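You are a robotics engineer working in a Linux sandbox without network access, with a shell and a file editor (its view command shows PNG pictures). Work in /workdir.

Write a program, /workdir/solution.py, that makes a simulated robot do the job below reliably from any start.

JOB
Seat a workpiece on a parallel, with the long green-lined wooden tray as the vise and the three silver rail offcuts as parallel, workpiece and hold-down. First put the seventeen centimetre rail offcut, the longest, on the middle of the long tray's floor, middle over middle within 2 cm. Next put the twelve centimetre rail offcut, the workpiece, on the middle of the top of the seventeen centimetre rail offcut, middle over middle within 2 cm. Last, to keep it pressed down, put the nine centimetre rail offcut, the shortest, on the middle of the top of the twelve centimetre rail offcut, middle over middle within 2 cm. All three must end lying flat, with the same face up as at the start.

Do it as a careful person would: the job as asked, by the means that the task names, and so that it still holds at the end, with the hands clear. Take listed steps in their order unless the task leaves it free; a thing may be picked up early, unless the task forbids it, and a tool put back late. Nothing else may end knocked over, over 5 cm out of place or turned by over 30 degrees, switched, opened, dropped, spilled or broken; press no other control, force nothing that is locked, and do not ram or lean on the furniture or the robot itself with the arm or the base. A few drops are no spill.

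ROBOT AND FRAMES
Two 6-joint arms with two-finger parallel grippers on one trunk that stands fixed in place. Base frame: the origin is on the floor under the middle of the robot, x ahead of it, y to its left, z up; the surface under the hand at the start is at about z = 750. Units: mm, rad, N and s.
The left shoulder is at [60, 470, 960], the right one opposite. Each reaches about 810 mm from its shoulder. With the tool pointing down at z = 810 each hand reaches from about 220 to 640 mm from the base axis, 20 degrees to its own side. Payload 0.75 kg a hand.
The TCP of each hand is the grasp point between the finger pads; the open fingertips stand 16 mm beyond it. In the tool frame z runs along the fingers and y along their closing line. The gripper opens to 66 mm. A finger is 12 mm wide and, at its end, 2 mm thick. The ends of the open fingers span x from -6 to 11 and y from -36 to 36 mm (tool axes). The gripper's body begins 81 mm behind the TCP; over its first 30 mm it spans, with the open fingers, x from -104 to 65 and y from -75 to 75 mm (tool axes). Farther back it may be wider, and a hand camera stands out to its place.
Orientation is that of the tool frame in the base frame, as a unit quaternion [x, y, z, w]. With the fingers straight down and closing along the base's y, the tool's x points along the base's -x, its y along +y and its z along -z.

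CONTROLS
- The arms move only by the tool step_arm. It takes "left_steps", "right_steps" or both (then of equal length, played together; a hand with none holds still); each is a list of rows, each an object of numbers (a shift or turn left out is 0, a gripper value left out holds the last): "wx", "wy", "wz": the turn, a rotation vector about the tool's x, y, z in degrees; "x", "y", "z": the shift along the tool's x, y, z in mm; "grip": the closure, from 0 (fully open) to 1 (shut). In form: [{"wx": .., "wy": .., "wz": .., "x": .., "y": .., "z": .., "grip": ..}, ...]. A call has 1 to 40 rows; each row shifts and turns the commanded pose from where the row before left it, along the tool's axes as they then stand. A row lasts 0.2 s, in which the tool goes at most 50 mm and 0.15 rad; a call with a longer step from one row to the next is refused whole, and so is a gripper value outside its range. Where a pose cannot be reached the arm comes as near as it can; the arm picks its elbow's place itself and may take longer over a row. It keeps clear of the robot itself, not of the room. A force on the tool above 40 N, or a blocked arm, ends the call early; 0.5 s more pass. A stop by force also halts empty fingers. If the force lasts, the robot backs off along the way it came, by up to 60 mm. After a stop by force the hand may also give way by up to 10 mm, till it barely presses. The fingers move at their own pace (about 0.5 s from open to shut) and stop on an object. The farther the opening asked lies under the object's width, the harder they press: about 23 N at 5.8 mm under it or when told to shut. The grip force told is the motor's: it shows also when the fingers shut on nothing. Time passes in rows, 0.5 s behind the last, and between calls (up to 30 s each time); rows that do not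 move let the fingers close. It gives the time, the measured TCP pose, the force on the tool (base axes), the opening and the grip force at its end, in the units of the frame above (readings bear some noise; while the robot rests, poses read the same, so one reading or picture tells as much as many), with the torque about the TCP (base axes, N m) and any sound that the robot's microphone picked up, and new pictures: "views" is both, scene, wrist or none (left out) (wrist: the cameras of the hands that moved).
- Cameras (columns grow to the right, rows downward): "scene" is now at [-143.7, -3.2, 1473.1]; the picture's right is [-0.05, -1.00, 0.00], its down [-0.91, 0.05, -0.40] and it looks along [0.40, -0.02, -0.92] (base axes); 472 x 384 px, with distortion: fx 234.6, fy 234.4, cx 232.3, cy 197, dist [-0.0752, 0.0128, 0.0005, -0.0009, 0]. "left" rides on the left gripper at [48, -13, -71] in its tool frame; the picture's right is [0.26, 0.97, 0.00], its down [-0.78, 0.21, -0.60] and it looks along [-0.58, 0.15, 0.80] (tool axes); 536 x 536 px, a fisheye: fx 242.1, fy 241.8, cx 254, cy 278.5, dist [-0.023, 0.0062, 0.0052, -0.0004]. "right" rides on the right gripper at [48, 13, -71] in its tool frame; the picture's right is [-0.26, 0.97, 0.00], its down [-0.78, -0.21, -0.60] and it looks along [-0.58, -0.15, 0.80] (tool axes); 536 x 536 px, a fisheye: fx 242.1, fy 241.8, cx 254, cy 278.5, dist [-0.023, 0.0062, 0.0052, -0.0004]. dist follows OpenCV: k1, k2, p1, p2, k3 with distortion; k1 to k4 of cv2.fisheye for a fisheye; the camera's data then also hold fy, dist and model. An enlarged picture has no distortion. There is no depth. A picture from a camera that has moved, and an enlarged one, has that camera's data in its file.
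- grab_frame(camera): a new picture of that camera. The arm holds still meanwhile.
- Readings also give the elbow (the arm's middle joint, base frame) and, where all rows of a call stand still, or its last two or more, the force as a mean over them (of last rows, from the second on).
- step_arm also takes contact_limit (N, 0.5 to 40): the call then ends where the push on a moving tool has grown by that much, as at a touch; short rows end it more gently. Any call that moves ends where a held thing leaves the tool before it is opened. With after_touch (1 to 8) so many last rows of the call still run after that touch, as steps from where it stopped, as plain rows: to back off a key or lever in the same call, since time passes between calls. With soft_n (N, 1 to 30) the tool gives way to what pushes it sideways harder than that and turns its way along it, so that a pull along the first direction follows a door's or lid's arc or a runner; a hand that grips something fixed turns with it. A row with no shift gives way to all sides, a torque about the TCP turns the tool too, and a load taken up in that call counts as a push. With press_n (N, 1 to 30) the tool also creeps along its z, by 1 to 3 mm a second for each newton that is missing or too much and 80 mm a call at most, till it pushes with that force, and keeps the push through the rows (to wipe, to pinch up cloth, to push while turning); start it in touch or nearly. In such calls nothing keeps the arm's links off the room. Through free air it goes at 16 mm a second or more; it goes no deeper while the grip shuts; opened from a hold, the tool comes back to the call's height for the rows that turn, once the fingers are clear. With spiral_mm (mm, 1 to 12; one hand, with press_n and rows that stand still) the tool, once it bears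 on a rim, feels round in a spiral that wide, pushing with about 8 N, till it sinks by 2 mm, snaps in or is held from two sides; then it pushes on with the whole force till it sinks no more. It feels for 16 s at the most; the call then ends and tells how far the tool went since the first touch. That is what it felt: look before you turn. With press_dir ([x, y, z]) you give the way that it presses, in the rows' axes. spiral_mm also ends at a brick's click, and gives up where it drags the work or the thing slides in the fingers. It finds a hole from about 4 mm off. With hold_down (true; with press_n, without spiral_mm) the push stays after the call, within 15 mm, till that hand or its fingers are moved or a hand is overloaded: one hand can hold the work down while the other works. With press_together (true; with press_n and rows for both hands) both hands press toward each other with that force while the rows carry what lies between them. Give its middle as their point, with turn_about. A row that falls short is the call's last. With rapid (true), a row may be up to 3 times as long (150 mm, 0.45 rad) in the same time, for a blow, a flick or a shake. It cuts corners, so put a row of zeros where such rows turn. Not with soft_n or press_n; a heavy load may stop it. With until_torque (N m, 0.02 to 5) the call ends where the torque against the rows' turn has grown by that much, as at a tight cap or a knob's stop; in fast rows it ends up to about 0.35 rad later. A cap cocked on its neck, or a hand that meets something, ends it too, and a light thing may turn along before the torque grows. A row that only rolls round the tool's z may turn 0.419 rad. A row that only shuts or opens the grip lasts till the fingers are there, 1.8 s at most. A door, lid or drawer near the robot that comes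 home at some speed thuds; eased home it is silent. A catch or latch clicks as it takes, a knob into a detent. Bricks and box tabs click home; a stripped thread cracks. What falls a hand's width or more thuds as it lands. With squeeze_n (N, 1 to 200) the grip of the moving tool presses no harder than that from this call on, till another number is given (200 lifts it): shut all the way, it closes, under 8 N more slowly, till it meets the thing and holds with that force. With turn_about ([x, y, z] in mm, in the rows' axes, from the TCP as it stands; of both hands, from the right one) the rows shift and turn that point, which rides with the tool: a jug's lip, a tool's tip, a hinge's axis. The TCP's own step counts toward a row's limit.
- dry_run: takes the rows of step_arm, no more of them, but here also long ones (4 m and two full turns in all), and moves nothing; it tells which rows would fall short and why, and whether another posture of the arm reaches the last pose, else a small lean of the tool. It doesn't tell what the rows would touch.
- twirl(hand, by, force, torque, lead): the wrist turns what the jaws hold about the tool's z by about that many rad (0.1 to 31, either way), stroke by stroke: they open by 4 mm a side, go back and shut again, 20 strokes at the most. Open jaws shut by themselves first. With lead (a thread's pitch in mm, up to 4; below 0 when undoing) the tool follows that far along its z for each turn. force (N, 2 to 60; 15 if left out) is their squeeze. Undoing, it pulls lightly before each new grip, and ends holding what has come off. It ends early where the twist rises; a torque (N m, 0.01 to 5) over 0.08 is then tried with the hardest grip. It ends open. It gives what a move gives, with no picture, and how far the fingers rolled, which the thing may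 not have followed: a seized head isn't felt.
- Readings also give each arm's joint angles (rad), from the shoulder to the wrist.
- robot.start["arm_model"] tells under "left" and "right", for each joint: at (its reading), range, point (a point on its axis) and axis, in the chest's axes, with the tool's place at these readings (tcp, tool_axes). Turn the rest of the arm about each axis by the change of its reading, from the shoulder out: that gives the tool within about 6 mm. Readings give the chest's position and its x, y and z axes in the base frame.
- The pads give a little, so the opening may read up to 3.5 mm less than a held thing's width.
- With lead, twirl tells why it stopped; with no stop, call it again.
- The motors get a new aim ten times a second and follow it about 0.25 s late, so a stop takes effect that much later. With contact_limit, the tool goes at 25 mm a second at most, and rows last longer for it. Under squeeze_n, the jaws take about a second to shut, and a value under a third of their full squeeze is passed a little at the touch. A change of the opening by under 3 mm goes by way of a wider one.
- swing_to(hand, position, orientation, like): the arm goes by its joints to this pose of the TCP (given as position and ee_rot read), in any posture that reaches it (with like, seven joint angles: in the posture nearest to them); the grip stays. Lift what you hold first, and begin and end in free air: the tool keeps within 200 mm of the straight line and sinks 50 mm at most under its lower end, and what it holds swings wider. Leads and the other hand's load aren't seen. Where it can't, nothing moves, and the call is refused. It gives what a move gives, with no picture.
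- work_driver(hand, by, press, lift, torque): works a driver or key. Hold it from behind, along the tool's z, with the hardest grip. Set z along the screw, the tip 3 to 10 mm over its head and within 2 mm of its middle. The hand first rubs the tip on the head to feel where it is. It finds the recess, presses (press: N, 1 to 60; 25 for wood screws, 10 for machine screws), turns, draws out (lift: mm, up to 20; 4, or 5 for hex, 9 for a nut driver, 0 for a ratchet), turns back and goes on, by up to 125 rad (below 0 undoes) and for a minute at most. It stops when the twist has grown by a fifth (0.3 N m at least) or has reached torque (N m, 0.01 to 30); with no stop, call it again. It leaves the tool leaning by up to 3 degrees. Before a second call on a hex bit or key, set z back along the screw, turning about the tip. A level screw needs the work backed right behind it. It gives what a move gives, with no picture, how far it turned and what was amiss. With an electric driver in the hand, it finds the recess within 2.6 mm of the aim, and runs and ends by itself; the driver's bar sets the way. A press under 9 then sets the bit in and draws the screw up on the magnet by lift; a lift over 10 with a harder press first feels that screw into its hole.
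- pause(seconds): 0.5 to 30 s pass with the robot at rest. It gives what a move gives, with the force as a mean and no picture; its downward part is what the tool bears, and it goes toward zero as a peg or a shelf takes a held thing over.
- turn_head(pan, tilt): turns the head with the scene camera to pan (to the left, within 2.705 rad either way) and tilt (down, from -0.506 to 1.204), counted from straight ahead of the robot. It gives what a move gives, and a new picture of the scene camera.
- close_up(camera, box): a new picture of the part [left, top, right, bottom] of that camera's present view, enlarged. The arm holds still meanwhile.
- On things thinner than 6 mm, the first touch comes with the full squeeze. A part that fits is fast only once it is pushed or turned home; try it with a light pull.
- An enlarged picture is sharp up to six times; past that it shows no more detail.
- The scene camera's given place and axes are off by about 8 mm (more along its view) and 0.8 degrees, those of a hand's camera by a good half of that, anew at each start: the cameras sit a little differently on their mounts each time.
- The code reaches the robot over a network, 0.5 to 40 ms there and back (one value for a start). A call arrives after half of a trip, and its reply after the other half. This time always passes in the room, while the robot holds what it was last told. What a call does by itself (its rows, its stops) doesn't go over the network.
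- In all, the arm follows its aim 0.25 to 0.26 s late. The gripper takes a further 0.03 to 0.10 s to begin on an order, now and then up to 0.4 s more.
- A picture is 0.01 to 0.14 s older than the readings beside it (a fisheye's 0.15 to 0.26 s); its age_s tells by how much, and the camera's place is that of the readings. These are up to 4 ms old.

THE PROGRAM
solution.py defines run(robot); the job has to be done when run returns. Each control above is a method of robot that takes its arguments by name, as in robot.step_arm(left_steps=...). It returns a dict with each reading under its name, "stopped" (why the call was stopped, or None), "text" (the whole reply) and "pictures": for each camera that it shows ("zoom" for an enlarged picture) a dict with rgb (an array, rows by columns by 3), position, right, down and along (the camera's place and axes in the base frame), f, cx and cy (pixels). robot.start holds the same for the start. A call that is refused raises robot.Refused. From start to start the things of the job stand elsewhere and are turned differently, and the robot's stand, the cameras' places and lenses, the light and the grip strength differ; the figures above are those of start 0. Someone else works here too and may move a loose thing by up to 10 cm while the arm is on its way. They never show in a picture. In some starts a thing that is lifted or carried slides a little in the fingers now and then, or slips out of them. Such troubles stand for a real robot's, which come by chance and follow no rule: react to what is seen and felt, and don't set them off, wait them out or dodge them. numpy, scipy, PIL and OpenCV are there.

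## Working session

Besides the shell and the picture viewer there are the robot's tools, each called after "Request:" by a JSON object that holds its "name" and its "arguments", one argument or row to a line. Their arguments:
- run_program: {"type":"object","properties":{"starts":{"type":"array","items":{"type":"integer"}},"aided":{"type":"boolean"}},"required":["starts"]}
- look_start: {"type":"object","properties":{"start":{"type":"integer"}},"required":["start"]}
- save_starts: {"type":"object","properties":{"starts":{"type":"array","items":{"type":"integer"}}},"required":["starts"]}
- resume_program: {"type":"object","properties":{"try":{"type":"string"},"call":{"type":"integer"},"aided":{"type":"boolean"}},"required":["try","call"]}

Start 0 reads:
t: 0.0
left_position: [323.5, 144.3, 1056.1]
left_ee_rot: [0.001, 1.0, 0.005, -0.004]
left_wrist_force: [0.2, -0.2, -0.2]
left_wrist_torque: [-0.03, -0.02, -0.01]
left_width: 66.0
left_finger_force: 0.0
left_joint angles: [0.89, 0.213, 0.0, 1.307, 0.0, 1.635, 0.888]
left_elbow: [136.5, 378.1, 1241.4]
right_position: [341.2, -92.8, 990.6]
right_ee_rot: [0.0, 1.0, -0.004, -0.004]
right_wrist_force: [0.3, 0.4, -0.1]
right_wrist_torque: [0.01, 0.04, -0.03]
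right_width: 66.1
right_finger_force: 0.1
right_joint angles: [0.929, 0.408, 0.0, 1.234, 0.002, 1.511, 0.929]
right_elbow: [162.6, -329.4, 1211.9]
chest position: [0.0, 0.1, 960.0]
chest axes: [[1.0, -0.0002, 0.0], [0.0002, 1.0, 0.0], [0.0, 0.0, 1.0]]
head pan, tilt: [-0.052, 1.155]
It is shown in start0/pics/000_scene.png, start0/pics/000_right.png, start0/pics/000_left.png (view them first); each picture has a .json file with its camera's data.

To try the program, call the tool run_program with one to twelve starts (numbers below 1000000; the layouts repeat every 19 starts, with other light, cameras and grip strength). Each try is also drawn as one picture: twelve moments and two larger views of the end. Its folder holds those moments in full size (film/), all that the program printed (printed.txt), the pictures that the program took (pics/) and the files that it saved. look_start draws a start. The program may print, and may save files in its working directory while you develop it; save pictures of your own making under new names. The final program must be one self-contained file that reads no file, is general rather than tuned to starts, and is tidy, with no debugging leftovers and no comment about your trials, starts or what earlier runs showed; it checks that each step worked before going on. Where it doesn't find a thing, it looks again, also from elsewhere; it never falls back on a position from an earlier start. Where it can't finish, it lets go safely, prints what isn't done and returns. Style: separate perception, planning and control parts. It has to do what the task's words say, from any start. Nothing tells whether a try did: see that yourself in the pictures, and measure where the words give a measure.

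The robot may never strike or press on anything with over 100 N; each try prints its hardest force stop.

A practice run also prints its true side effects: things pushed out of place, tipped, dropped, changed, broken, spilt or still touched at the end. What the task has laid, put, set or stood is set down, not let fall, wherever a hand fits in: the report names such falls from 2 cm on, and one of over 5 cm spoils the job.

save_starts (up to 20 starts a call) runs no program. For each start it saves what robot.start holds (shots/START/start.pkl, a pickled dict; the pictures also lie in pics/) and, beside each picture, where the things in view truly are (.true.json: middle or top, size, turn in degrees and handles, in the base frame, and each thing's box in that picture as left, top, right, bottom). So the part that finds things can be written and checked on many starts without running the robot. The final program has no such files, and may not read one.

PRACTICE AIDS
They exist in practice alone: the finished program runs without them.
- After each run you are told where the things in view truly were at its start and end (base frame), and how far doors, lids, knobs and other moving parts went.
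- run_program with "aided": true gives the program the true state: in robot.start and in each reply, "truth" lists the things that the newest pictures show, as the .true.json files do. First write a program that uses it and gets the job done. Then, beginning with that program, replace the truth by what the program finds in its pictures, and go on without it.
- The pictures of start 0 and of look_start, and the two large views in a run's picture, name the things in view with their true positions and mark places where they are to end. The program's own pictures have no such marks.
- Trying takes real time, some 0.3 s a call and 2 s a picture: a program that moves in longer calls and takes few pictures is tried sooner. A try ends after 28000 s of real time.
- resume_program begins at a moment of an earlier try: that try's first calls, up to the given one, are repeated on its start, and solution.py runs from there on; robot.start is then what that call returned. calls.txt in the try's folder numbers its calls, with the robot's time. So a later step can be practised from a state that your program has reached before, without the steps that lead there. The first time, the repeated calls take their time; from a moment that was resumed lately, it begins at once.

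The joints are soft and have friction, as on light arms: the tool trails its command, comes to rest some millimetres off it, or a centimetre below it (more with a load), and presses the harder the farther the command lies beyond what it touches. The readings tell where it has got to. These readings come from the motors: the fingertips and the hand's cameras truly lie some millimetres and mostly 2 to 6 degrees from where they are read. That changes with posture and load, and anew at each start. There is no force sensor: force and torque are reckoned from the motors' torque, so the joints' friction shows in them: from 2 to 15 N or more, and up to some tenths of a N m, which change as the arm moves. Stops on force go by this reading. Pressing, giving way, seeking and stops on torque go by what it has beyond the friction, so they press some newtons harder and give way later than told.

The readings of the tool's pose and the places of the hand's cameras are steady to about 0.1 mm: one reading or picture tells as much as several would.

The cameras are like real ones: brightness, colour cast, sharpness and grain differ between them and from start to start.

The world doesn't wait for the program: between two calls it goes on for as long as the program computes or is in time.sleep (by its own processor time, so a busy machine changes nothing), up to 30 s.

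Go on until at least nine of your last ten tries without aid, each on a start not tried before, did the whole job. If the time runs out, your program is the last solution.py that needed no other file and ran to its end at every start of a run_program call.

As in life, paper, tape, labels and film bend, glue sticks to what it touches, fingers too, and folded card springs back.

```bash
cd /workdir; ls -laR . | head -50; cat start0/pics/*.json; nproc; free -g; python3 -V; pip list 2>/dev/null
```

```text
.:
total 16
drwxr-xr-x  4 agent agent 4096 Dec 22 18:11 .
drwxr-xr-x 22 root  root  4096 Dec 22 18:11 ..
drwxr-xr-x  2 agent agent 4096 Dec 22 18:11 pics
drwxr-xr-x  3 agent agent 4096 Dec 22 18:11 start0

./pics:
total 8
drwxr-xr-x 2 agent agent 4096 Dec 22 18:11 .
drwxr-xr-x 4 agent agent 4096 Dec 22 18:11 ..

./start0:
total 12
drwxr-xr-x 3 agent agent 4096 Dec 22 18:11 .
drwxr-xr-x 4 agent agent 4096 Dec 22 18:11 ..
drwxr-xr-x 2 agent agent 4096 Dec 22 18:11 pics

./start0/pics:
total 916
drwxr-xr-x 2 agent agent   4096 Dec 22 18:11 .
drwxr-xr-x 3 agent agent   4096 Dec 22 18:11 ..
-rw-r--r-- 1 agent agent    268 Jan  1  1970 000_left.json
-rw-r--r-- 1 agent agent 336136 Jan  1  1970 000_left.png
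-rw-r--r-- 1 agent agent    272 Jan  1  1970 000_right.json
-rw-r--r-- 1 agent agent 345006 Jan  1  1970 000_right.png
-rw-r--r-- 1 agent agent    275 Jan  1  1970 000_scene.json
-rw-r--r-- 1 agent agent 229186 Jan  1  1970 000_scene.png
{"position": [276.0, 131.3, 1126.4], "right": [-0.2545, 0.967, 0.0126], "down": [0.7814, 0.198, 0.5918], "along": [0.5697, 0.1605, -0.806], "f": 242.1, "cx": 254.0, "cy": 278.5, "fy": 241.8, "dist": [-0.023, 0.0062, 0.0052, -0.0004], "model": "fisheye", "age_s": 0.18}{"position": [293.6, -79.3, 1061.6], "right": [0.255, 0.9668, -0.0106], "down": [0.7814, -0.1996, 0.5914], "along": [0.5697, -0.159, -0.8063], "f": 242.1, "cx": 254.0, "cy": 278.5, "fy": 241.8, "dist": [-0.023, 0.0062, 0.0052, -0.0004], "model": "fisheye", "age_s": 0.196}{"position": [-143.7, -3.2, 1473.1], "right": [-0.0523, -0.9986, 0.0], "down": [-0.9137, 0.0478, -0.4035], "along": [0.4029, -0.0211, -0.915], "f": 234.6, "cx": 232.3, "cy": 197.0, "fy": 234.4, "dist": [-0.0752, 0.0128, 0.0005, -0.0009, 0], "model": "radial", "age_s": 0.027}2
               total        used        free      shared  buff/cache   available
Mem:               3           0           3           0           0           3
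Swap:              0           0           0
Python 3.13.15
```

View /workdir/start0/pics/000_scene.png

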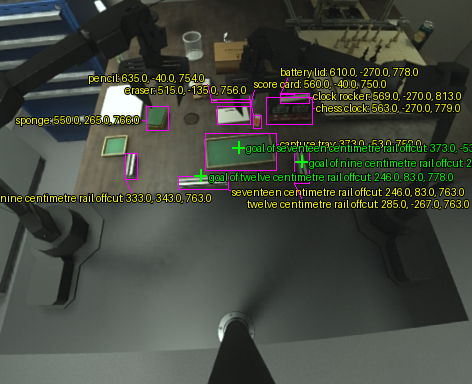

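View /workdir/start0/pics/000_right.png

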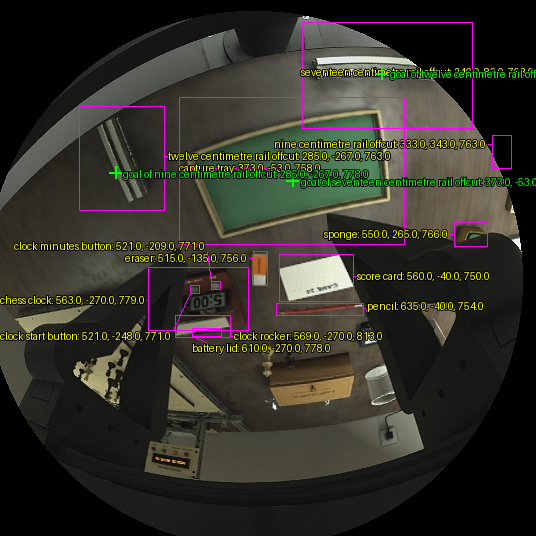

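View /workdir/start0/pics/000_left.png

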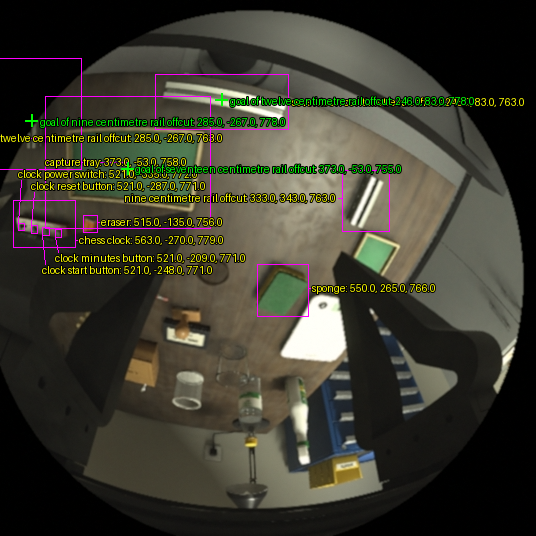

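Request:
{"name": "save_starts", "arguments": {
  "starts": [0,1,2,3,4,5,6,7,8,9,10,11,12,13,14,15,16,17,18]
}}

```text
shots/0: start.pkl, pics/000_scene.true.json, pics/000_right.true.json, pics/000_left.true.json
shots/1: start.pkl, pics/000_scene.true.json, pics/000_right.true.json, pics/000_left.true.json
shots/2: start.pkl, pics/000_scene.true.json, pics/000_right.true.json, pics/000_left.true.json
shots/3: start.pkl, pics/000_scene.true.json, pics/000_right.true.json, pics/000_left.true.json
shots/4: start.pkl, pics/000_scene.true.json, pics/000_right.true.json, pics/000_left.true.json
shots/5: start.pkl, pics/000_scene.true.json, pics/000_right.true.json, pics/000_left.true.json
shots/6: start.pkl, pics/000_scene.true.json, pics/000_right.true.json, pics/000_left.true.json
shots/7: start.pkl, pics/000_scene.true.json, pics/000_right.true.json, pics/000_left.true.json
shots/8: start.pkl, pics/000_scene.true.json, pics/000_right.true.json, pics/000_left.true.json
shots/9: start.pkl, pics/000_scene.true.json, pics/000_right.true.json, pics/000_left.true.json
shots/10: start.pkl, pics/000_scene.true.json, pics/000_right.true.json, pics/000_left.true.json
shots/11: start.pkl, pics/000_scene.true.json, pics/000_right.true.json, pics/000_left.true.json
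shots/12: start.pkl, pics/000_scene.true.json, pics/000_right.true.json, pics/000_left.true.json
shots/13: start.pkl, pics/000_scene.true.json, pics/000_right.true.json, pics/000_left.true.json
shots/14: start.pkl, pics/000_scene.true.json, pics/000_right.true.json, pics/000_left.true.json
shots/15: start.pkl, pics/000_scene.true.json, pics/000_right.true.json, pics/000_left.true.json
shots/16: start.pkl, pics/000_scene.true.json, pics/000_right.true.json, pics/000_left.true.json
shots/17: start.pkl, pics/000_scene.true.json, pics/000_right.true.json, pics/000_left.true.json
shots/18: start.pkl, pics/000_scene.true.json, pics/000_right.true.json, pics/000_left.true.json
```

```bash
cd /workdir; ls -R shots/0; cat shots/0/pics/000_scene.true.json; python3 -c "
import pickle,pprint
s=pickle.load(open('shots/0/start.pkl','rb'))
for k,v in s.items():
    if k=='pictures':
        for c,p in v.items(): print(c,{a:(b if a!='rgb' else b.shape) for a,b in p.items()})
    else: print(k,':',v)
"; python3 -c "import cv2,scipy,numpy,PIL;print(cv2.__version__,scipy.__version__,numpy.__version__,PIL.__version__)"; python3 -c "import matplotlib"; which gcc g++
```

```text
shots/0:
pics
start.pkl

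shots/0/pics:
000_left.json
000_left.png
000_left.true.json
000_right.json
000_right.png
000_right.true.json
000_scene.json
000_scene.png
000_scene.true.json
{"time_s": 0.0, "things": [{"name": "seventeen centimetre rail offcut", "centre": [246.0, 83.0, 763.0], "size": [25.0, 170.0, 25.0], "yaw": 0.0, "tilt": 0, "foot_top_z": [750.0, 775.0], "box": [178, 176, 228, 189]}, {"name": "capture tray", "top": [373.0, -53.0, 755.0], "size": [114.0, 234.0], "yaw": 3.0}, {"name": "twelve centimetre rail offcut", "centre": [285.0, -267.0, 763.0], "size": [25.0, 120.0, 25.0], "yaw": -90.0, "tilt": 0, "foot_top_z": [750.0, 775.0], "box": [294, 151, 309, 183]}, {"name": "nine centimetre rail offcut", "centre": [333.0, 343.0, 763.0], "size": [25.0, 90.0, 25.0], "yaw": -90.0, "tilt": 0, "foot_top_z": [750.0, 775.0], "box": [125, 153, 137, 179]}, {"name": "capture tray", "centre": [373.0, -53.0, 758.0], "size": [130.0, 250.0, 16.0], "yaw": 3.0, "tilt": 0, "foot_top_z": [750.0, 766.0], "box": [205, 133, 276, 170]}, {"name": "eraser", "centre": [515.0, -135.0, 756.0], "size": [62.0, 22.0, 12.0], "yaw": -15.0, "tilt": 0, "foot_top_z": [750.0, 762.0], "box": [253, 115, 261, 128]}, {"name": "clock minutes button", "centre": [521.0, -209.0, 771.0], "handles": [[521.0, -209.0, 774.0]], "moves": "slides", "axis": [0.0, 0.0, -1.0], "now": -0.0, "shut_open": [0.0, 3.0]}, {"name": "clock start button", "centre": [521.0, -248.0, 771.0], "handles": [[521.0, -248.0, 774.0]], "moves": "slides", "axis": [0.0, 0.0, -1.0], "now": -0.0, "shut_open": [0.0, 3.0]}, {"name": "score card", "centre": [560.0, -40.0, 750.0], "size": [127.0, 76.0, 0.0], "yaw": -86.0, "tilt": 0, "foot_top_z": [750.0, 750.0], "box": [217, 106, 250, 124]}, {"name": "clock rocker", "centre": [569.0, -270.0, 813.0], "moves": "turns", "axis":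 [1.0, 0.0, 0.0], "pivot": [569.0, -270.0, 809.0], "now": -6.0, "shut_open": [-6.0, 6.0], "box": [280, 93, 309, 103]}, {"name": "clock reset button", "centre": [521.0, -287.0, 771.0], "handles": [[521.0, -287.0, 774.0]], "moves": "slides", "axis": [0.0, 0.0, -1.0], "now": -0.0, "shut_open": [0.0, 3.0]}, {"name": "chess clock", "centre": [563.0, -270.0, 779.0], "size": [170.0, 124.0, 58.0], "yaw": -90.0, "tilt": 0, "foot_top_z": [750.0, 808.0], "box": [266, 97, 312, 124]}, {"name": "clock power switch", "centre": [521.0, -335.0, 772.0], "moves": "slides", "axis": [0.0, -1.0, 0.0], "now": 14.0, "shut_open": [0.0, 14.0]}, {"name": "pencil", "centre": [635.0, -40.0, 754.0], "size": [172.0, 8.0, 8.0], "yaw": -96.0, "tilt": 0, "foot_top_z": [750.0, 758.0], "box": [211, 99, 250, 102]}, {"name": "battery lid", "centre": [610.0, -270.0, 778.0], "handles": [[629.0, -270.0, 777.0]], "moves": "turns", "axis": [0.0, -1.0, 0.0], "pivot": [589.0, -270.0, 778.0], "now": -0.0, "shut_open": [0.0, 88.0], "box": [280, 94, 294, 97]}, {"name": "sponge", "centre": [550.0, 265.0, 766.0], "corners": [[599.0, 287.0, 753.0], [511.0, 302.0, 753.0], [501.0, 243.0, 767.0], [589.0, 228.0, 779.0]], "top_z": 782.0, "box": [146, 106, 168, 130]}]}stopped : None
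text : t: 0.0
left_position: [323.5, 144.3, 1056.1]
left_ee_rot: [0.001, 1.0, 0.005, -0.004]
left_wrist_force: [0.2, -0.2, -0.2]
left_wrist_torque: [-0.03, -0.02, -0.01]
left_width: 66.0
left_finger_force: 0.0
left_joint angles: [0.89, 0.213, 0.0, 1.307, 0.0, 1.635, 0.888]
left_elbow: [136.5, 378.1, 1241.4]
right_position: [341.2, -92.8, 990.6]
right_ee_rot: [0.0, 1.0, -0.004, -0.004]
right_wrist_force: [0.3, 0.4, -0.1]
right_wrist_torque: [0.01, 0.04, -0.03]
right_width: 66.1
right_finger_force: 0.1
right_joint angles: [0.929, 0.408, 0.0, 1.234, 0.002, 1.511, 0.929]
right_elbow: [162.6, -329.4, 1211.9]
chest position: [0.0, 0.1, 960.0]
chest axes: [[1.0, -0.0002, 0.0], [0.0002, 1.0, 0.0], [0.0, 0.0, 1.0]]
head pan, tilt: [-0.052, 1.155]
t : 0.0
left_position : [323.5, 144.3, 1056.1]
left_ee_rot : [0.001, 1.0, 0.005, -0.004]
left_wrist_force : [0.2, -0.2, -0.2]
left_wrist_torque : [-0.03, -0.02, -0.01]
left_width : 66.0
left_finger_force : 0.0
left_joint angles : [0.89, 0.213, 0.0, 1.307, 0.0, 1.635, 0.888]
left_elbow : [136.5, 378.1, 1241.4]
right_position : [341.2, -92.8, 990.6]
right_ee_rot : [0.0, 1.0, -0.004, -0.004]
right_wrist_force : [0.3, 0.4, -0.1]
right_wrist_torque : [0.01, 0.04, -0.03]
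right_width : 66.1
right_finger_force : 0.1
right_joint angles : [0.929, 0.408, 0.0, 1.234, 0.002, 1.511, 0.929]
right_elbow : [162.6, -329.4, 1211.9]
chest position : [0.0, 0.1, 960.0]
chest axes : [[1.0, -0.0002, 0.0], [0.0002, 1.0, 0.0], [0.0, 0.0, 1.0]]
head pan, tilt : [-0.052, 1.155]
scene {'position': array([-143.7,   -3.2, 1473.1]), 'right': array([-0.0523, -0.9986,  0.    ]), 'down': array([-0.9137,  0.0478, -0.4035]), 'along': array([ 0.4029, -0.0211, -0.915 ]), 'f': 234.6, 'cx': 232.3, 'cy': 197.0, 'fy': 234.4, 'dist': array([-0.0752,  0.0128,  0.0005, -0.0009,  0.    ]), 'model': 'radial', 'age_s': 0.027, 'rgb': (384, 472, 3)}
right {'position': array([ 293.6,  -79.3, 1061.6]), 'right': array([ 0.255 ,  0.9668, -0.0106]), 'down': array([ 0.7814, -0.1996,  0.5914]), 'along': array([ 0.5697, -0.159 , -0.8063]), 'f': 242.1, 'cx': 254.0, 'cy': 278.5, 'fy': 241.8, 'dist': array([-0.023 ,  0.0062,  0.0052, -0.0004]), 'model': 'fisheye', 'age_s': 0.196, 'rgb': (536, 536, 3)}
left {'position': array([ 276. ,  131.3, 1126.4]), 'right': array([-0.2545,  0.967 ,  0.0126]), 'down': array([0.7814, 0.198 , 0.5918]), 'along': array([ 0.5697,  0.1605, -0.806 ]), 'f': 242.1, 'cx': 254.0, 'cy': 278.5, 'fy': 241.8, 'dist': array([-0.023 ,  0.0062,  0.0052, -0.0004]), 'model': 'fisheye', 'age_s': 0.18, 'rgb': (536, 536, 3)}
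arm_model : {'left': {'at': [0.89029, 0.2138, 0.0, 1.30638, 0.00087, 1.63537, 0.8875], 'range': [[-3.05433, 3.05433], [-1.81514, 1.22173], [0.0, 0.0], [0.03491, 3.10669], [-3.05433, 3.05433], [-1.8326, 2.19911], [-3.05433, 3.05433]], 'point': [[60.0, 470.0, -48.0], [60.0, 470.0, 0.0], [60.0, 470.0, 0.0], [136.7, 375.3, 280.5], [262.3, 220.0, 290.6], [325.2, 142.4, 295.7], [324.2, 143.5, 191.0]], 'axis': [[0.0, 0.0, -1.0], [0.7773, 0.6291, 0.0], [0.0, 0.0, 0.0], [0.7773, 0.6291, 0.0], [-0.6283, 0.7763, -0.0505], [0.7773, 0.6291, -0.0008], [0.0094, -0.0104, 0.9999]], 'slides': [False, False, False, False, False, False, False], 'tcp': [323.3, 144.5, 96.0], 'tool_axes': [[-1.0, 0.002, 0.0087], [0.0021, 0.9999, 0.0104], [-0.0086, 0.0104, -0.9999]]}, 'right': {'at': [0.92939, 0.40788, 0.0, 1.23447, 0.00209, 1.51233, 0.92817], 'range': [[-3.05433, 3.05433], [-1.81514, 1.22173], [0.0, 0.0], [0.03491, 3.10669], [-3.05433, 3.05433], [-1.8326, 2.19911], [-3.05433, 3.05433]], 'point': [[60.0, -470.0, -48.1], [60.0, -470.0, 0.0], [60.0, -470.0, 0.0], [163.9, -330.8, 251.8], [283.3, -171.0, 237.4], [343.0, -91.1, 230.3], [342.0, -92.1, 125.6]], 'axis': [[0.0, 0.0, 1.0], [-0.8012, 0.5984, 0.0], [0.0, 0.0, 0.0], [-0.8012, 0.5984, 0.0], [0.5968, 0.7992, -0.0716], [-0.8011, 0.5985, 0.0021], [-0.0096, -0.0092, -0.9999]], 'slides': [False, False, False, False, False, False, False], 'tcp': [341.1, -92.9, 30.6], 'tool_axes': [[-1.0, -0.0002, 0.0088], [-0.0003, 1.0, -0.0092], [-0.0088, -0.0092, -0.9999]]}}
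4.12.0 1.16.1 2.3.5 12.3.0Traceback (most recent call last):
  File "<string>", line 1, in <module>
    import matplotlib
ModuleNotFoundError: No module named 'matplotlib'
which: no gcc in (/usr/local/sbin:/usr/local/bin:/usr/sbin:/usr/bin:/sbin:/bin)
which: no g++ in (/usr/local/sbin:/usr/local/bin:/usr/sbin:/usr/bin:/sbin:/bin)
```

```bash
cd /workdir; mkdir -p dev; cat > dev/lay.py <<'E'
import json,pickle,numpy as np,cv2
ims=[]
for i in range(19):
    s=pickle.load(open(f'shots/{i}/start.pkl','rb'))
    th={}
    for c in ['scene','left','right']:
        for t in json.load(open(f'shots/{i}/pics/000_{c}.true.json'))['things']:
            if 'centre' in t and 'moves' not in t: th[t['name']]=t
    print(i,s['left_position'],s['right_position'],s['head pan, tilt'],s['pictures']['scene']['position'],s['pictures']['scene']['rgb'].shape,s['pictures']['scene']['f'],s['pictures']['left']['rgb'].shape,s['pictures']['left']['f'], s['chest position'])
    for n,t in th.items():
        print('    ',n[:22].ljust(22),t['centre'],t.get('size'),t.get('yaw'))
    ims.append(s['pictures']['scene']['rgb'])
H=max(i.shape[0] for i in ims);W=max(i.shape[1] for i in ims)
for k in range(0,19,6):
    out=np.zeros((2*H,3*W,3),np.uint8)
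    for j,im in enumerate(ims[k:k+6]):
        out[(j//3)*H:(j//3)*H+im.shape[0],(j%3)*W:(j%3)*W+im.shape[1]]=im
    cv2.imwrite(f'dev/m{k//6}.png',out[...,::-1])
E
python3 dev/lay.py
```

```text
0 [323.5, 144.3, 1056.1] [341.2, -92.8, 990.6] [-0.052, 1.155] [-143.7   -3.2 1473.1] (384, 472, 3) 234.6 (536, 536, 3) 242.1 [0.0, 0.1, 960.0]
     seventeen centimetre r [246.0, 83.0, 763.0] [25.0, 170.0, 25.0] 0.0
     twelve centimetre rail [285.0, -267.0, 763.0] [25.0, 120.0, 25.0] -90.0
     nine centimetre rail o [333.0, 343.0, 763.0] [25.0, 90.0, 25.0] -90.0
     capture tray           [373.0, -53.0, 758.0] [130.0, 250.0, 16.0] 3.0
     eraser                 [515.0, -135.0, 756.0] [62.0, 22.0, 12.0] -15.0
     score card             [560.0, -40.0, 750.0] [127.0, 76.0, 0.0] -86.0
     chess clock            [563.0, -270.0, 779.0] [170.0, 124.0, 58.0] -90.0
     pencil                 [635.0, -40.0, 754.0] [172.0, 8.0, 8.0] -96.0
     sponge                 [550.0, 265.0, 766.0] None None
1 [351.8, 41.4, 974.1] [338.0, -303.0, 990.1] [-0.307, 0.902] [-129.   -24.7 1491.6] (384, 472, 3) 239.6 (536, 536, 3) 242.1 [0.0, -0.1, 960.0]
     seventeen centimetre r [243.0, -123.0, 763.0] [25.0, 170.0, 25.0] 0.0
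     twelve centimetre rail [384.0, -399.0, 763.0] [25.0, 120.0, 25.0] -90.0
     nine centimetre rail o [405.0, 224.0, 763.0] [25.0, 90.0, 25.0] -90.0
     capture tray           [333.0, -27.0, 758.0] [130.0, 250.0, 16.0] -180.0
     chess clock            [563.0, -320.0, 779.0] [170.0, 124.0, 58.0] -90.0
     eraser                 [515.0, -185.0, 756.0] [62.0, 22.0, 12.0] -15.0
     score card             [560.0, -90.0, 750.0] [127.0, 76.0, 0.0] -86.0
     sponge                 [550.0, 215.0, 766.0] None None
     rubber stamp           [670.0, 40.0, 789.0] [62.0, 32.0, 78.0] -80.0
2 [336.0, 112.9, 1006.0] [453.3, -305.3, 971.5] [0.073, 1.079] [-137.7    5.  1478.4] (384, 472, 3) 209.4 (536, 536, 3) 242.1 [0.1, 0.1, 959.9]
     seventeen centimetre r [323.0, -74.0, 763.0] [25.0, 170.0, 25.0] 0.0
     twelve centimetre rail [404.0, -244.0, 763.0] [25.0, 120.0, 25.0] -90.0
     nine centimetre rail o [432.0, 181.0, 763.0] [25.0, 90.0, 25.0] -90.0
     chess clock            [613.0, -320.0, 779.0] [170.0, 124.0, 58.0] -90.0
     eraser                 [565.0, -185.0, 756.0] [62.0, 22.0, 12.0] -15.0
     capture tray           [491.0, -25.0, 758.0] [130.0, 250.0, 16.0] -2.0
     score card             [610.0, -90.0, 750.0] [127.0, 76.0, 0.0] -86.0
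     sponge                 [600.0, 215.0, 766.0] None None
3 [405.9, 180.3, 971.4] [327.2, -132.8, 1027.7] [0.005, 1.168] [-1.4450e+02  3.0000e-01  1.4724e+03] (384, 472, 3) 264.5 (536, 536, 3) 242.1 [0.1, 0.1, 960.1]
     seventeen centimetre r [253.0, 27.0, 763.0] [25.0, 170.0, 25.0] 0.0
     twelve centimetre rail [263.0, -292.0, 763.0] [25.0, 120.0, 25.0] -90.0
     nine centimetre rail o [412.0, 327.0, 763.0] [25.0, 90.0, 25.0] -90.0
     sponge                 [550.0, 265.0, 766.0] None None
     capture tray           [376.0, -114.0, 758.0] [130.0, 250.0, 16.0] -6.0
     weighing tray          [430.0, 420.0, 758.0] [90.0, 90.0, 16.0] -90.0
     eraser                 [515.0, -135.0, 756.0] [62.0, 22.0, 12.0] -15.0
     rubber stamp           [670.0, 90.0, 789.0] [62.0, 32.0, 78.0] -80.0
     score card             [560.0, -40.0, 750.0] [127.0, 76.0, 0.0] -86.0
     chess clock            [563.0, -270.0, 779.0] [170.0, 124.0, 58.0] -90.0
     pencil                 [635.0, -40.0, 754.0] [172.0, 8.0, 8.0] -96.0
4 [346.1, 74.8, 976.5] [393.3, -367.6, 1002.9] [-0.372, 0.951] [-133.7  -28.6 1487.7] (384, 472, 3) 246.9 (536, 536, 3) 242.1 [0.1, -0.1, 960.0]
     seventeen centimetre r [235.0, -58.0, 763.0] [25.0, 170.0, 25.0] 0.0
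     twelve centimetre rail [290.0, -374.0, 763.0] [25.0, 120.0, 25.0] -90.0
     nine centimetre rail o [267.0, 185.0, 763.0] [25.0, 90.0, 25.0] -90.0
     capture tray           [380.0, -50.0, 758.0] [130.0, 250.0, 16.0] 0.0
     chess clock            [563.0, -320.0, 779.0] [170.0, 124.0, 58.0] -90.0
     sponge                 [550.0, 215.0, 766.0] None None
     eraser                 [515.0, -185.0, 756.0] [62.0, 22.0, 12.0] -15.0
     score card             [560.0, -90.0, 750.0] [127.0, 76.0, 0.0] -86.0
     black king             [608.0, -613.0, 834.0] [33.0, 33.0, 86.0] -96.0
     weighing tray          [430.0, 370.0, 758.0] [90.0, 90.0, 16.0] -90.0
5 [349.5, 54.9, 979.4] [388.1, -241.1, 1028.4] [0.084, 0.948] [-128.3    6.6 1488. ] (384, 472, 3) 271.0 (536, 536, 3) 242.1 [0.1, 0.2, 959.9]
     seventeen centimetre r [257.0, -127.0, 763.0] [25.0, 170.0, 25.0] 0.0
     twelve centimetre rail [317.0, -301.0, 763.0] [25.0, 120.0, 25.0] -90.0
     nine centimetre rail o [307.0, 242.0, 763.0] [25.0, 90.0, 25.0] -90.0
     capture tray           [380.0, -8.0, 758.0] [130.0, 250.0, 16.0] -176.0
     eraser                 [515.0, -185.0, 756.0] [62.0, 22.0, 12.0] -15.0
     chess clock            [563.0, -320.0, 779.0] [170.0, 124.0, 58.0] -90.0
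     sponge                 [550.0, 215.0, 766.0] None None
     score card             [560.0, -90.0, 750.0] [127.0, 76.0, 0.0] -86.0
6 [351.8, 42.9, 973.1] [365.1, -285.0, 1016.0] [-0.344, 0.96] [-133.5  -26.4 1487. ] (384, 472, 3) 276.9 (536, 536, 3) 242.1 [0.0, -0.1, 960.0]
     seventeen centimetre r [283.0, -133.0, 763.0] [25.0, 170.0, 25.0] 0.0
     twelve centimetre rail [370.0, -307.0, 763.0] [25.0, 120.0, 25.0] -90.0
     nine centimetre rail o [378.0, 134.0, 763.0] [25.0, 90.0, 25.0] -90.0
     capture tray           [386.0, -120.0, 758.0] [130.0, 250.0, 16.0] 5.0
     chess clock            [563.0, -320.0, 779.0] [170.0, 124.0, 58.0] -90.0
     eraser                 [515.0, -185.0, 756.0] [62.0, 22.0, 12.0] -15.0
     score card             [560.0, -90.0, 750.0] [127.0, 76.0, 0.0] -86.0
     sponge                 [550.0, 215.0, 766.0] None None
     rubber stamp           [670.0, 40.0, 789.0] [62.0, 32.0, 78.0] -80.0
7 [332.7, 121.6, 1036.7] [379.4, -174.8, 974.9] [-0.19, 0.932] [-128.4  -15.1 1489.3] (384, 472, 3) 211.6 (536, 536, 3) 242.1 [0.1, -0.0, 960.0]
     seventeen centimetre r [325.0, -51.0, 763.0] [25.0, 170.0, 25.0] 0.0
     twelve centimetre rail [473.0, -235.0, 763.0] [25.0, 120.0, 25.0] -90.0
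     nine centimetre rail o [333.0, 233.0, 763.0] [25.0, 90.0, 25.0] -90.0
     capture tray           [422.0, 9.0, 758.0] [130.0, 250.0, 16.0] 178.0
     eraser                 [565.0, -85.0, 756.0] [62.0, 22.0, 12.0] -15.0
     chess clock            [613.0, -220.0, 779.0] [170.0, 124.0, 58.0] -90.0
     score card             [610.0, 10.0, 750.0] [127.0, 76.0, 0.0] -86.0
     pencil                 [685.0, 10.0, 754.0] [172.0, 8.0, 8.0] -96.0
     sponge                 [600.0, 315.0, 766.0] None None
8 [328.1, 134.7, 1033.0] [374.8, -184.4, 1013.5] [-0.192, 0.962] [-130.4  -14.9 1486.9] (384, 472, 3) 233.0 (536, 536, 3) 242.1 [0.0, -0.2, 959.9]
     seventeen centimetre r [234.0, -20.0, 763.0] [25.0, 170.0, 25.0] 0.0
     twelve centimetre rail [293.0, -224.0, 763.0] [25.0, 120.0, 25.0] -90.0
     nine centimetre rail o [277.0, 216.0, 763.0] [25.0, 90.0, 25.0] -90.0
     capture tray           [353.0, -62.0, 758.0] [130.0, 250.0, 16.0] -174.0
     eraser                 [515.0, -135.0, 756.0] [62.0, 22.0, 12.0] -15.0
     chess clock            [563.0, -270.0, 779.0] [170.0, 124.0, 58.0] -90.0
     score card             [560.0, -40.0, 750.0] [127.0, 76.0, 0.0] -86.0
     sponge                 [550.0, 265.0, 766.0] None None
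     pencil                 [635.0, -40.0, 754.0] [172.0, 8.0, 8.0] -96.0
     weighing tray          [430.0, 420.0, 758.0] [90.0, 90.0, 16.0] -90.0
9 [350.6, 50.7, 1001.4] [364.8, -204.2, 995.6] [-0.347, 1.045] [-139.2  -24.4 1480.6] (384, 472, 3) 238.9 (536, 536, 3) 242.1 [0.1, 0.1, 959.9]
     seventeen centimetre r [229.0, -77.0, 763.0] [25.0, 170.0, 25.0] 0.0
     twelve centimetre rail [426.0, -291.0, 763.0] [25.0, 120.0, 25.0] -90.0
     nine centimetre rail o [321.0, 144.0, 763.0] [25.0, 90.0, 25.0] -90.0
     capture tray           [444.0, -42.0, 758.0] [130.0, 250.0, 16.0] -1.0
     eraser                 [515.0, -235.0, 756.0] [62.0, 22.0, 12.0] -15.0
     score card             [560.0, -140.0, 750.0] [127.0, 76.0, 0.0] -86.0
     sponge                 [550.0, 165.0, 766.0] None None
     chess clock            [563.0, -370.0, 779.0] [170.0, 124.0, 58.0] -90.0
     pencil                 [635.0, -140.0, 754.0] [172.0, 8.0, 8.0] -96.0
     weighing tray          [430.0, 320.0, 758.0] [90.0, 90.0, 16.0] -90.0
10 [380.8, 173.1, 998.4] [369.8, -194.1, 1007.3] [0.143, 0.829] [-121.6   12.4 1497.8] (384, 472, 3) 237.6 (536, 536, 3) 242.1 [0.0, 0.1, 959.9]
     seventeen centimetre r [300.0, 1.0, 763.0] [25.0, 170.0, 25.0] 0.0
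     twelve centimetre rail [433.0, -310.0, 763.0] [25.0, 120.0, 25.0] -90.0
     nine centimetre rail o [297.0, 158.0, 763.0] [25.0, 90.0, 25.0] -90.0
     capture tray           [469.0, 74.0, 758.0] [130.0, 250.0, 16.0] -3.0
     eraser                 [565.0, -85.0, 756.0] [62.0, 22.0, 12.0] -15.0
     chess clock            [613.0, -220.0, 779.0] [170.0, 124.0, 58.0] -90.0
     sponge                 [600.0, 315.0, 766.0] None None
     score card             [610.0, 10.0, 750.0] [127.0, 76.0, 0.0] -86.0
     weighing tray          [480.0, 470.0, 758.0] [90.0, 90.0, 16.0] -90.0
     rubber stamp           [720.0, 140.0, 789.0] [62.0, 32.0, 78.0] -80.0
11 [332.0, 123.8, 1009.1] [335.0, -113.9, 978.6] [0.023, 0.901] [-125.     2.  1491.7] (384, 472, 3) 256.5 (536, 536, 3) 242.1 [-0.0, -0.0, 959.9]
     seventeen centimetre r [232.0, 87.0, 763.0] [25.0, 170.0, 25.0] 0.0
     twelve centimetre rail [383.0, -283.0, 763.0] [25.0, 120.0, 25.0] -90.0
     nine centimetre rail o [292.0, 246.0, 763.0] [25.0, 90.0, 25.0] -90.0
     capture tray           [368.0, -45.0, 758.0] [130.0, 250.0, 16.0] -163.0
     eraser                 [515.0, -135.0, 756.0] [62.0, 22.0, 12.0] -15.0
     score card             [560.0, -40.0, 750.0] [127.0, 76.0, 0.0] -86.0
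     chess clock            [563.0, -270.0, 779.0] [170.0, 124.0, 58.0] -90.0
     sponge                 [550.0, 265.0, 766.0] None None
     pencil                 [635.0, -40.0, 754.0] [172.0, 8.0, 8.0] -96.0
12 [350.9, 46.9, 1002.3] [378.2, -286.2, 1014.6] [-0.227, 0.784] [-120.5  -19.9 1501.7] (384, 472, 3) 256.5 (536, 536, 3) 242.1 [0.2, 0.0, 960.0]
     seventeen centimetre r [290.0, -101.0, 763.0] [25.0, 170.0, 25.0] 0.0
     twelve centimetre rail [314.0, -300.0, 763.0] [25.0, 120.0, 25.0] -90.0
     nine centimetre rail o [427.0, 140.0, 763.0] [25.0, 90.0, 25.0] -90.0
     capture tray           [434.0, -44.0, 758.0] [130.0, 250.0, 16.0] -175.0
     chess clock            [613.0, -270.0, 779.0] [170.0, 124.0, 58.0] -90.0
     eraser                 [565.0, -135.0, 756.0] [62.0, 22.0, 12.0] -15.0
     score card             [610.0, -40.0, 750.0] [127.0, 76.0, 0.0] -86.0
     sponge                 [600.0, 265.0, 766.0] None None
     pencil                 [685.0, -40.0, 754.0] [172.0, 8.0, 8.0] -96.0
     rubber stamp           [720.0, 90.0, 789.0] [62.0, 32.0, 78.0] -80.0
13 [327.8, 135.4, 1049.2] [326.5, -136.4, 995.3] [0.236, 1.011] [-134.5   17.5 1483.1] (384, 472, 3) 270.3 (536, 536, 3) 242.1 [0.1, 0.1, 960.1]
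     seventeen centimetre r [336.0, -73.0, 763.0] [25.0, 170.0, 25.0] 0.0
     twelve centimetre rail [307.0, -211.0, 763.0] [25.0, 120.0, 25.0] -90.0
     nine centimetre rail o [412.0, 352.0, 763.0] [25.0, 90.0, 25.0] -90.0
     capture tray           [435.0, 20.0, 758.0] [130.0, 250.0, 16.0] -176.0
     eraser                 [565.0, -85.0, 756.0] [62.0, 22.0, 12.0] -15.0
     chess clock            [613.0, -220.0, 779.0] [170.0, 124.0, 58.0] -90.0
     score card             [610.0, 10.0, 750.0] [127.0, 76.0, 0.0] -86.0
     sponge                 [600.0, 315.0, 766.0] None None
14 [347.4, 69.8, 1031.6] [348.2, -230.5, 985.7] [-0.326, 0.867] [-127.4  -27.  1494.6] (384, 472, 3) 237.5 (536, 536, 3) 242.1 [0.0, 0.0, 959.9]
     seventeen centimetre r [254.0, -118.0, 763.0] [25.0, 170.0, 25.0] 0.0
     twelve centimetre rail [412.0, -351.0, 763.0] [25.0, 120.0, 25.0] -90.0
     nine centimetre rail o [308.0, 205.0, 763.0] [25.0, 90.0, 25.0] -90.0
     capture tray           [400.0, 37.0, 758.0] [130.0, 250.0, 16.0] 176.0
     eraser                 [515.0, -185.0, 756.0] [62.0, 22.0, 12.0] -15.0
     chess clock            [563.0, -320.0, 779.0] [170.0, 124.0, 58.0] -90.0
     score card             [560.0, -90.0, 750.0] [127.0, 76.0, 0.0] -86.0
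     sponge                 [550.0, 215.0, 766.0] None None
     pencil                 [635.0, -90.0, 754.0] [172.0, 8.0, 8.0] -96.0
     weighing tray          [430.0, 370.0, 758.0] [90.0, 90.0, 16.0] -90.0
15 [325.1, 141.0, 1036.8] [323.4, -144.4, 1038.8] [-0.192, 1.072] [-138.2  -13.3 1478.8] (384, 472, 3) 219.0 (536, 536, 3) 242.1 [-0.1, 0.0, 960.0]
     seventeen centimetre r [274.0, 26.0, 763.0] [25.0, 170.0, 25.0] 0.0
     twelve centimetre rail [274.0, -198.0, 763.0] [25.0, 120.0, 25.0] -90.0
     nine centimetre rail o [284.0, 243.0, 763.0] [25.0, 90.0, 25.0] -90.0
     capture tray           [379.0, 26.0, 758.0] [130.0, 250.0, 16.0] -7.0
     eraser                 [515.0, -85.0, 756.0] [62.0, 22.0, 12.0] -15.0
     chess clock            [563.0, -220.0, 779.0] [170.0, 124.0, 58.0] -90.0
     score card             [560.0, 10.0, 750.0] [127.0, 76.0, 0.0] -86.0
     sponge                 [550.0, 315.0, 766.0] None None
     rubber stamp           [670.0, 140.0, 789.0] [62.0, 32.0, 78.0] -80.0
     pencil                 [635.0, 10.0, 754.0] [172.0, 8.0, 8.0] -96.0
16 [352.0, 36.3, 988.4] [424.3, -334.7, 963.4] [-0.407, 1.14] [-147.6  -25.5 1474.1] (384, 472, 3) 234.5 (536, 536, 3) 242.1 [-0.0, -0.1, 959.9]
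     seventeen centimetre r [206.0, -70.0, 763.0] [25.0, 170.0, 25.0] 0.0
     twelve centimetre rail [283.0, -377.0, 763.0] [25.0, 120.0, 25.0] -90.0
     nine centimetre rail o [382.0, 171.0, 763.0] [25.0, 90.0, 25.0] -90.0
     chess clock            [513.0, -320.0, 779.0] [170.0, 124.0, 58.0] -90.0
     capture tray           [330.0, -50.0, 758.0] [130.0, 250.0, 16.0] 0.0
     eraser                 [465.0, -185.0, 756.0] [62.0, 22.0, 12.0] -15.0
     score card             [510.0, -90.0, 750.0] [127.0, 76.0, 0.0] -86.0
     black pawn             [613.0, -562.0, 813.0] [25.0, 25.0, 44.0] -90.0
17 [326.3, 137.6, 999.0] [387.3, -155.2, 952.3] [0.284, 1.075] [-140.    19.6 1478.5] (384, 472, 3) 256.9 (536, 536, 3) 242.1 [0.1, 0.1, 960.1]
     seventeen centimetre r [288.0, -83.0, 763.0] [25.0, 170.0, 25.0] 0.0
     twelve centimetre rail [403.0, -174.0, 763.0] [25.0, 120.0, 25.0] -90.0
     nine centimetre rail o [423.0, 239.0, 763.0] [25.0, 90.0, 25.0] -90.0
     eraser                 [515.0, -135.0, 756.0] [62.0, 22.0, 12.0] -15.0
     capture tray           [380.0, 0.0, 758.0] [130.0, 250.0, 16.0] 0.0
     chess clock            [563.0, -270.0, 779.0] [170.0, 124.0, 58.0] -90.0
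     score card             [560.0, -40.0, 750.0] [127.0, 76.0, 0.0] -86.0
     pencil                 [635.0, -40.0, 754.0] [172.0, 8.0, 8.0] -96.0
     sponge                 [550.0, 265.0, 766.0] None None
18 [374.7, 185.9, 963.5] [384.3, -164.1, 972.4] [0.113, 0.749] [-116.9   10.3 1504.8] (384, 472, 3) 209.1 (536, 536, 3) 242.1 [0.1, 0.0, 960.0]
     seventeen centimetre r [405.0, -33.0, 763.0] [25.0, 170.0, 25.0] 0.0
     twelve centimetre rail [531.0, -223.0, 763.0] [25.0, 120.0, 25.0] -90.0
     nine centimetre rail o [405.0, 319.0, 763.0] [25.0, 90.0, 25.0] -90.0
     capture tray           [530.0, 50.0, 758.0] [130.0, 250.0, 16.0] 0.0
     eraser                 [665.0, -85.0, 756.0] [62.0, 22.0, 12.0] -15.0
     chess clock            [713.0, -220.0, 779.0] [170.0, 124.0, 58.0] -90.0
     sponge                 [700.0, 315.0, 766.0] None None
     weighing tray          [580.0, 470.0, 758.0] [90.0, 90.0, 16.0] -90.0
     score card             [710.0, 10.0, 750.0] [127.0, 76.0, 0.0] -86.0
```

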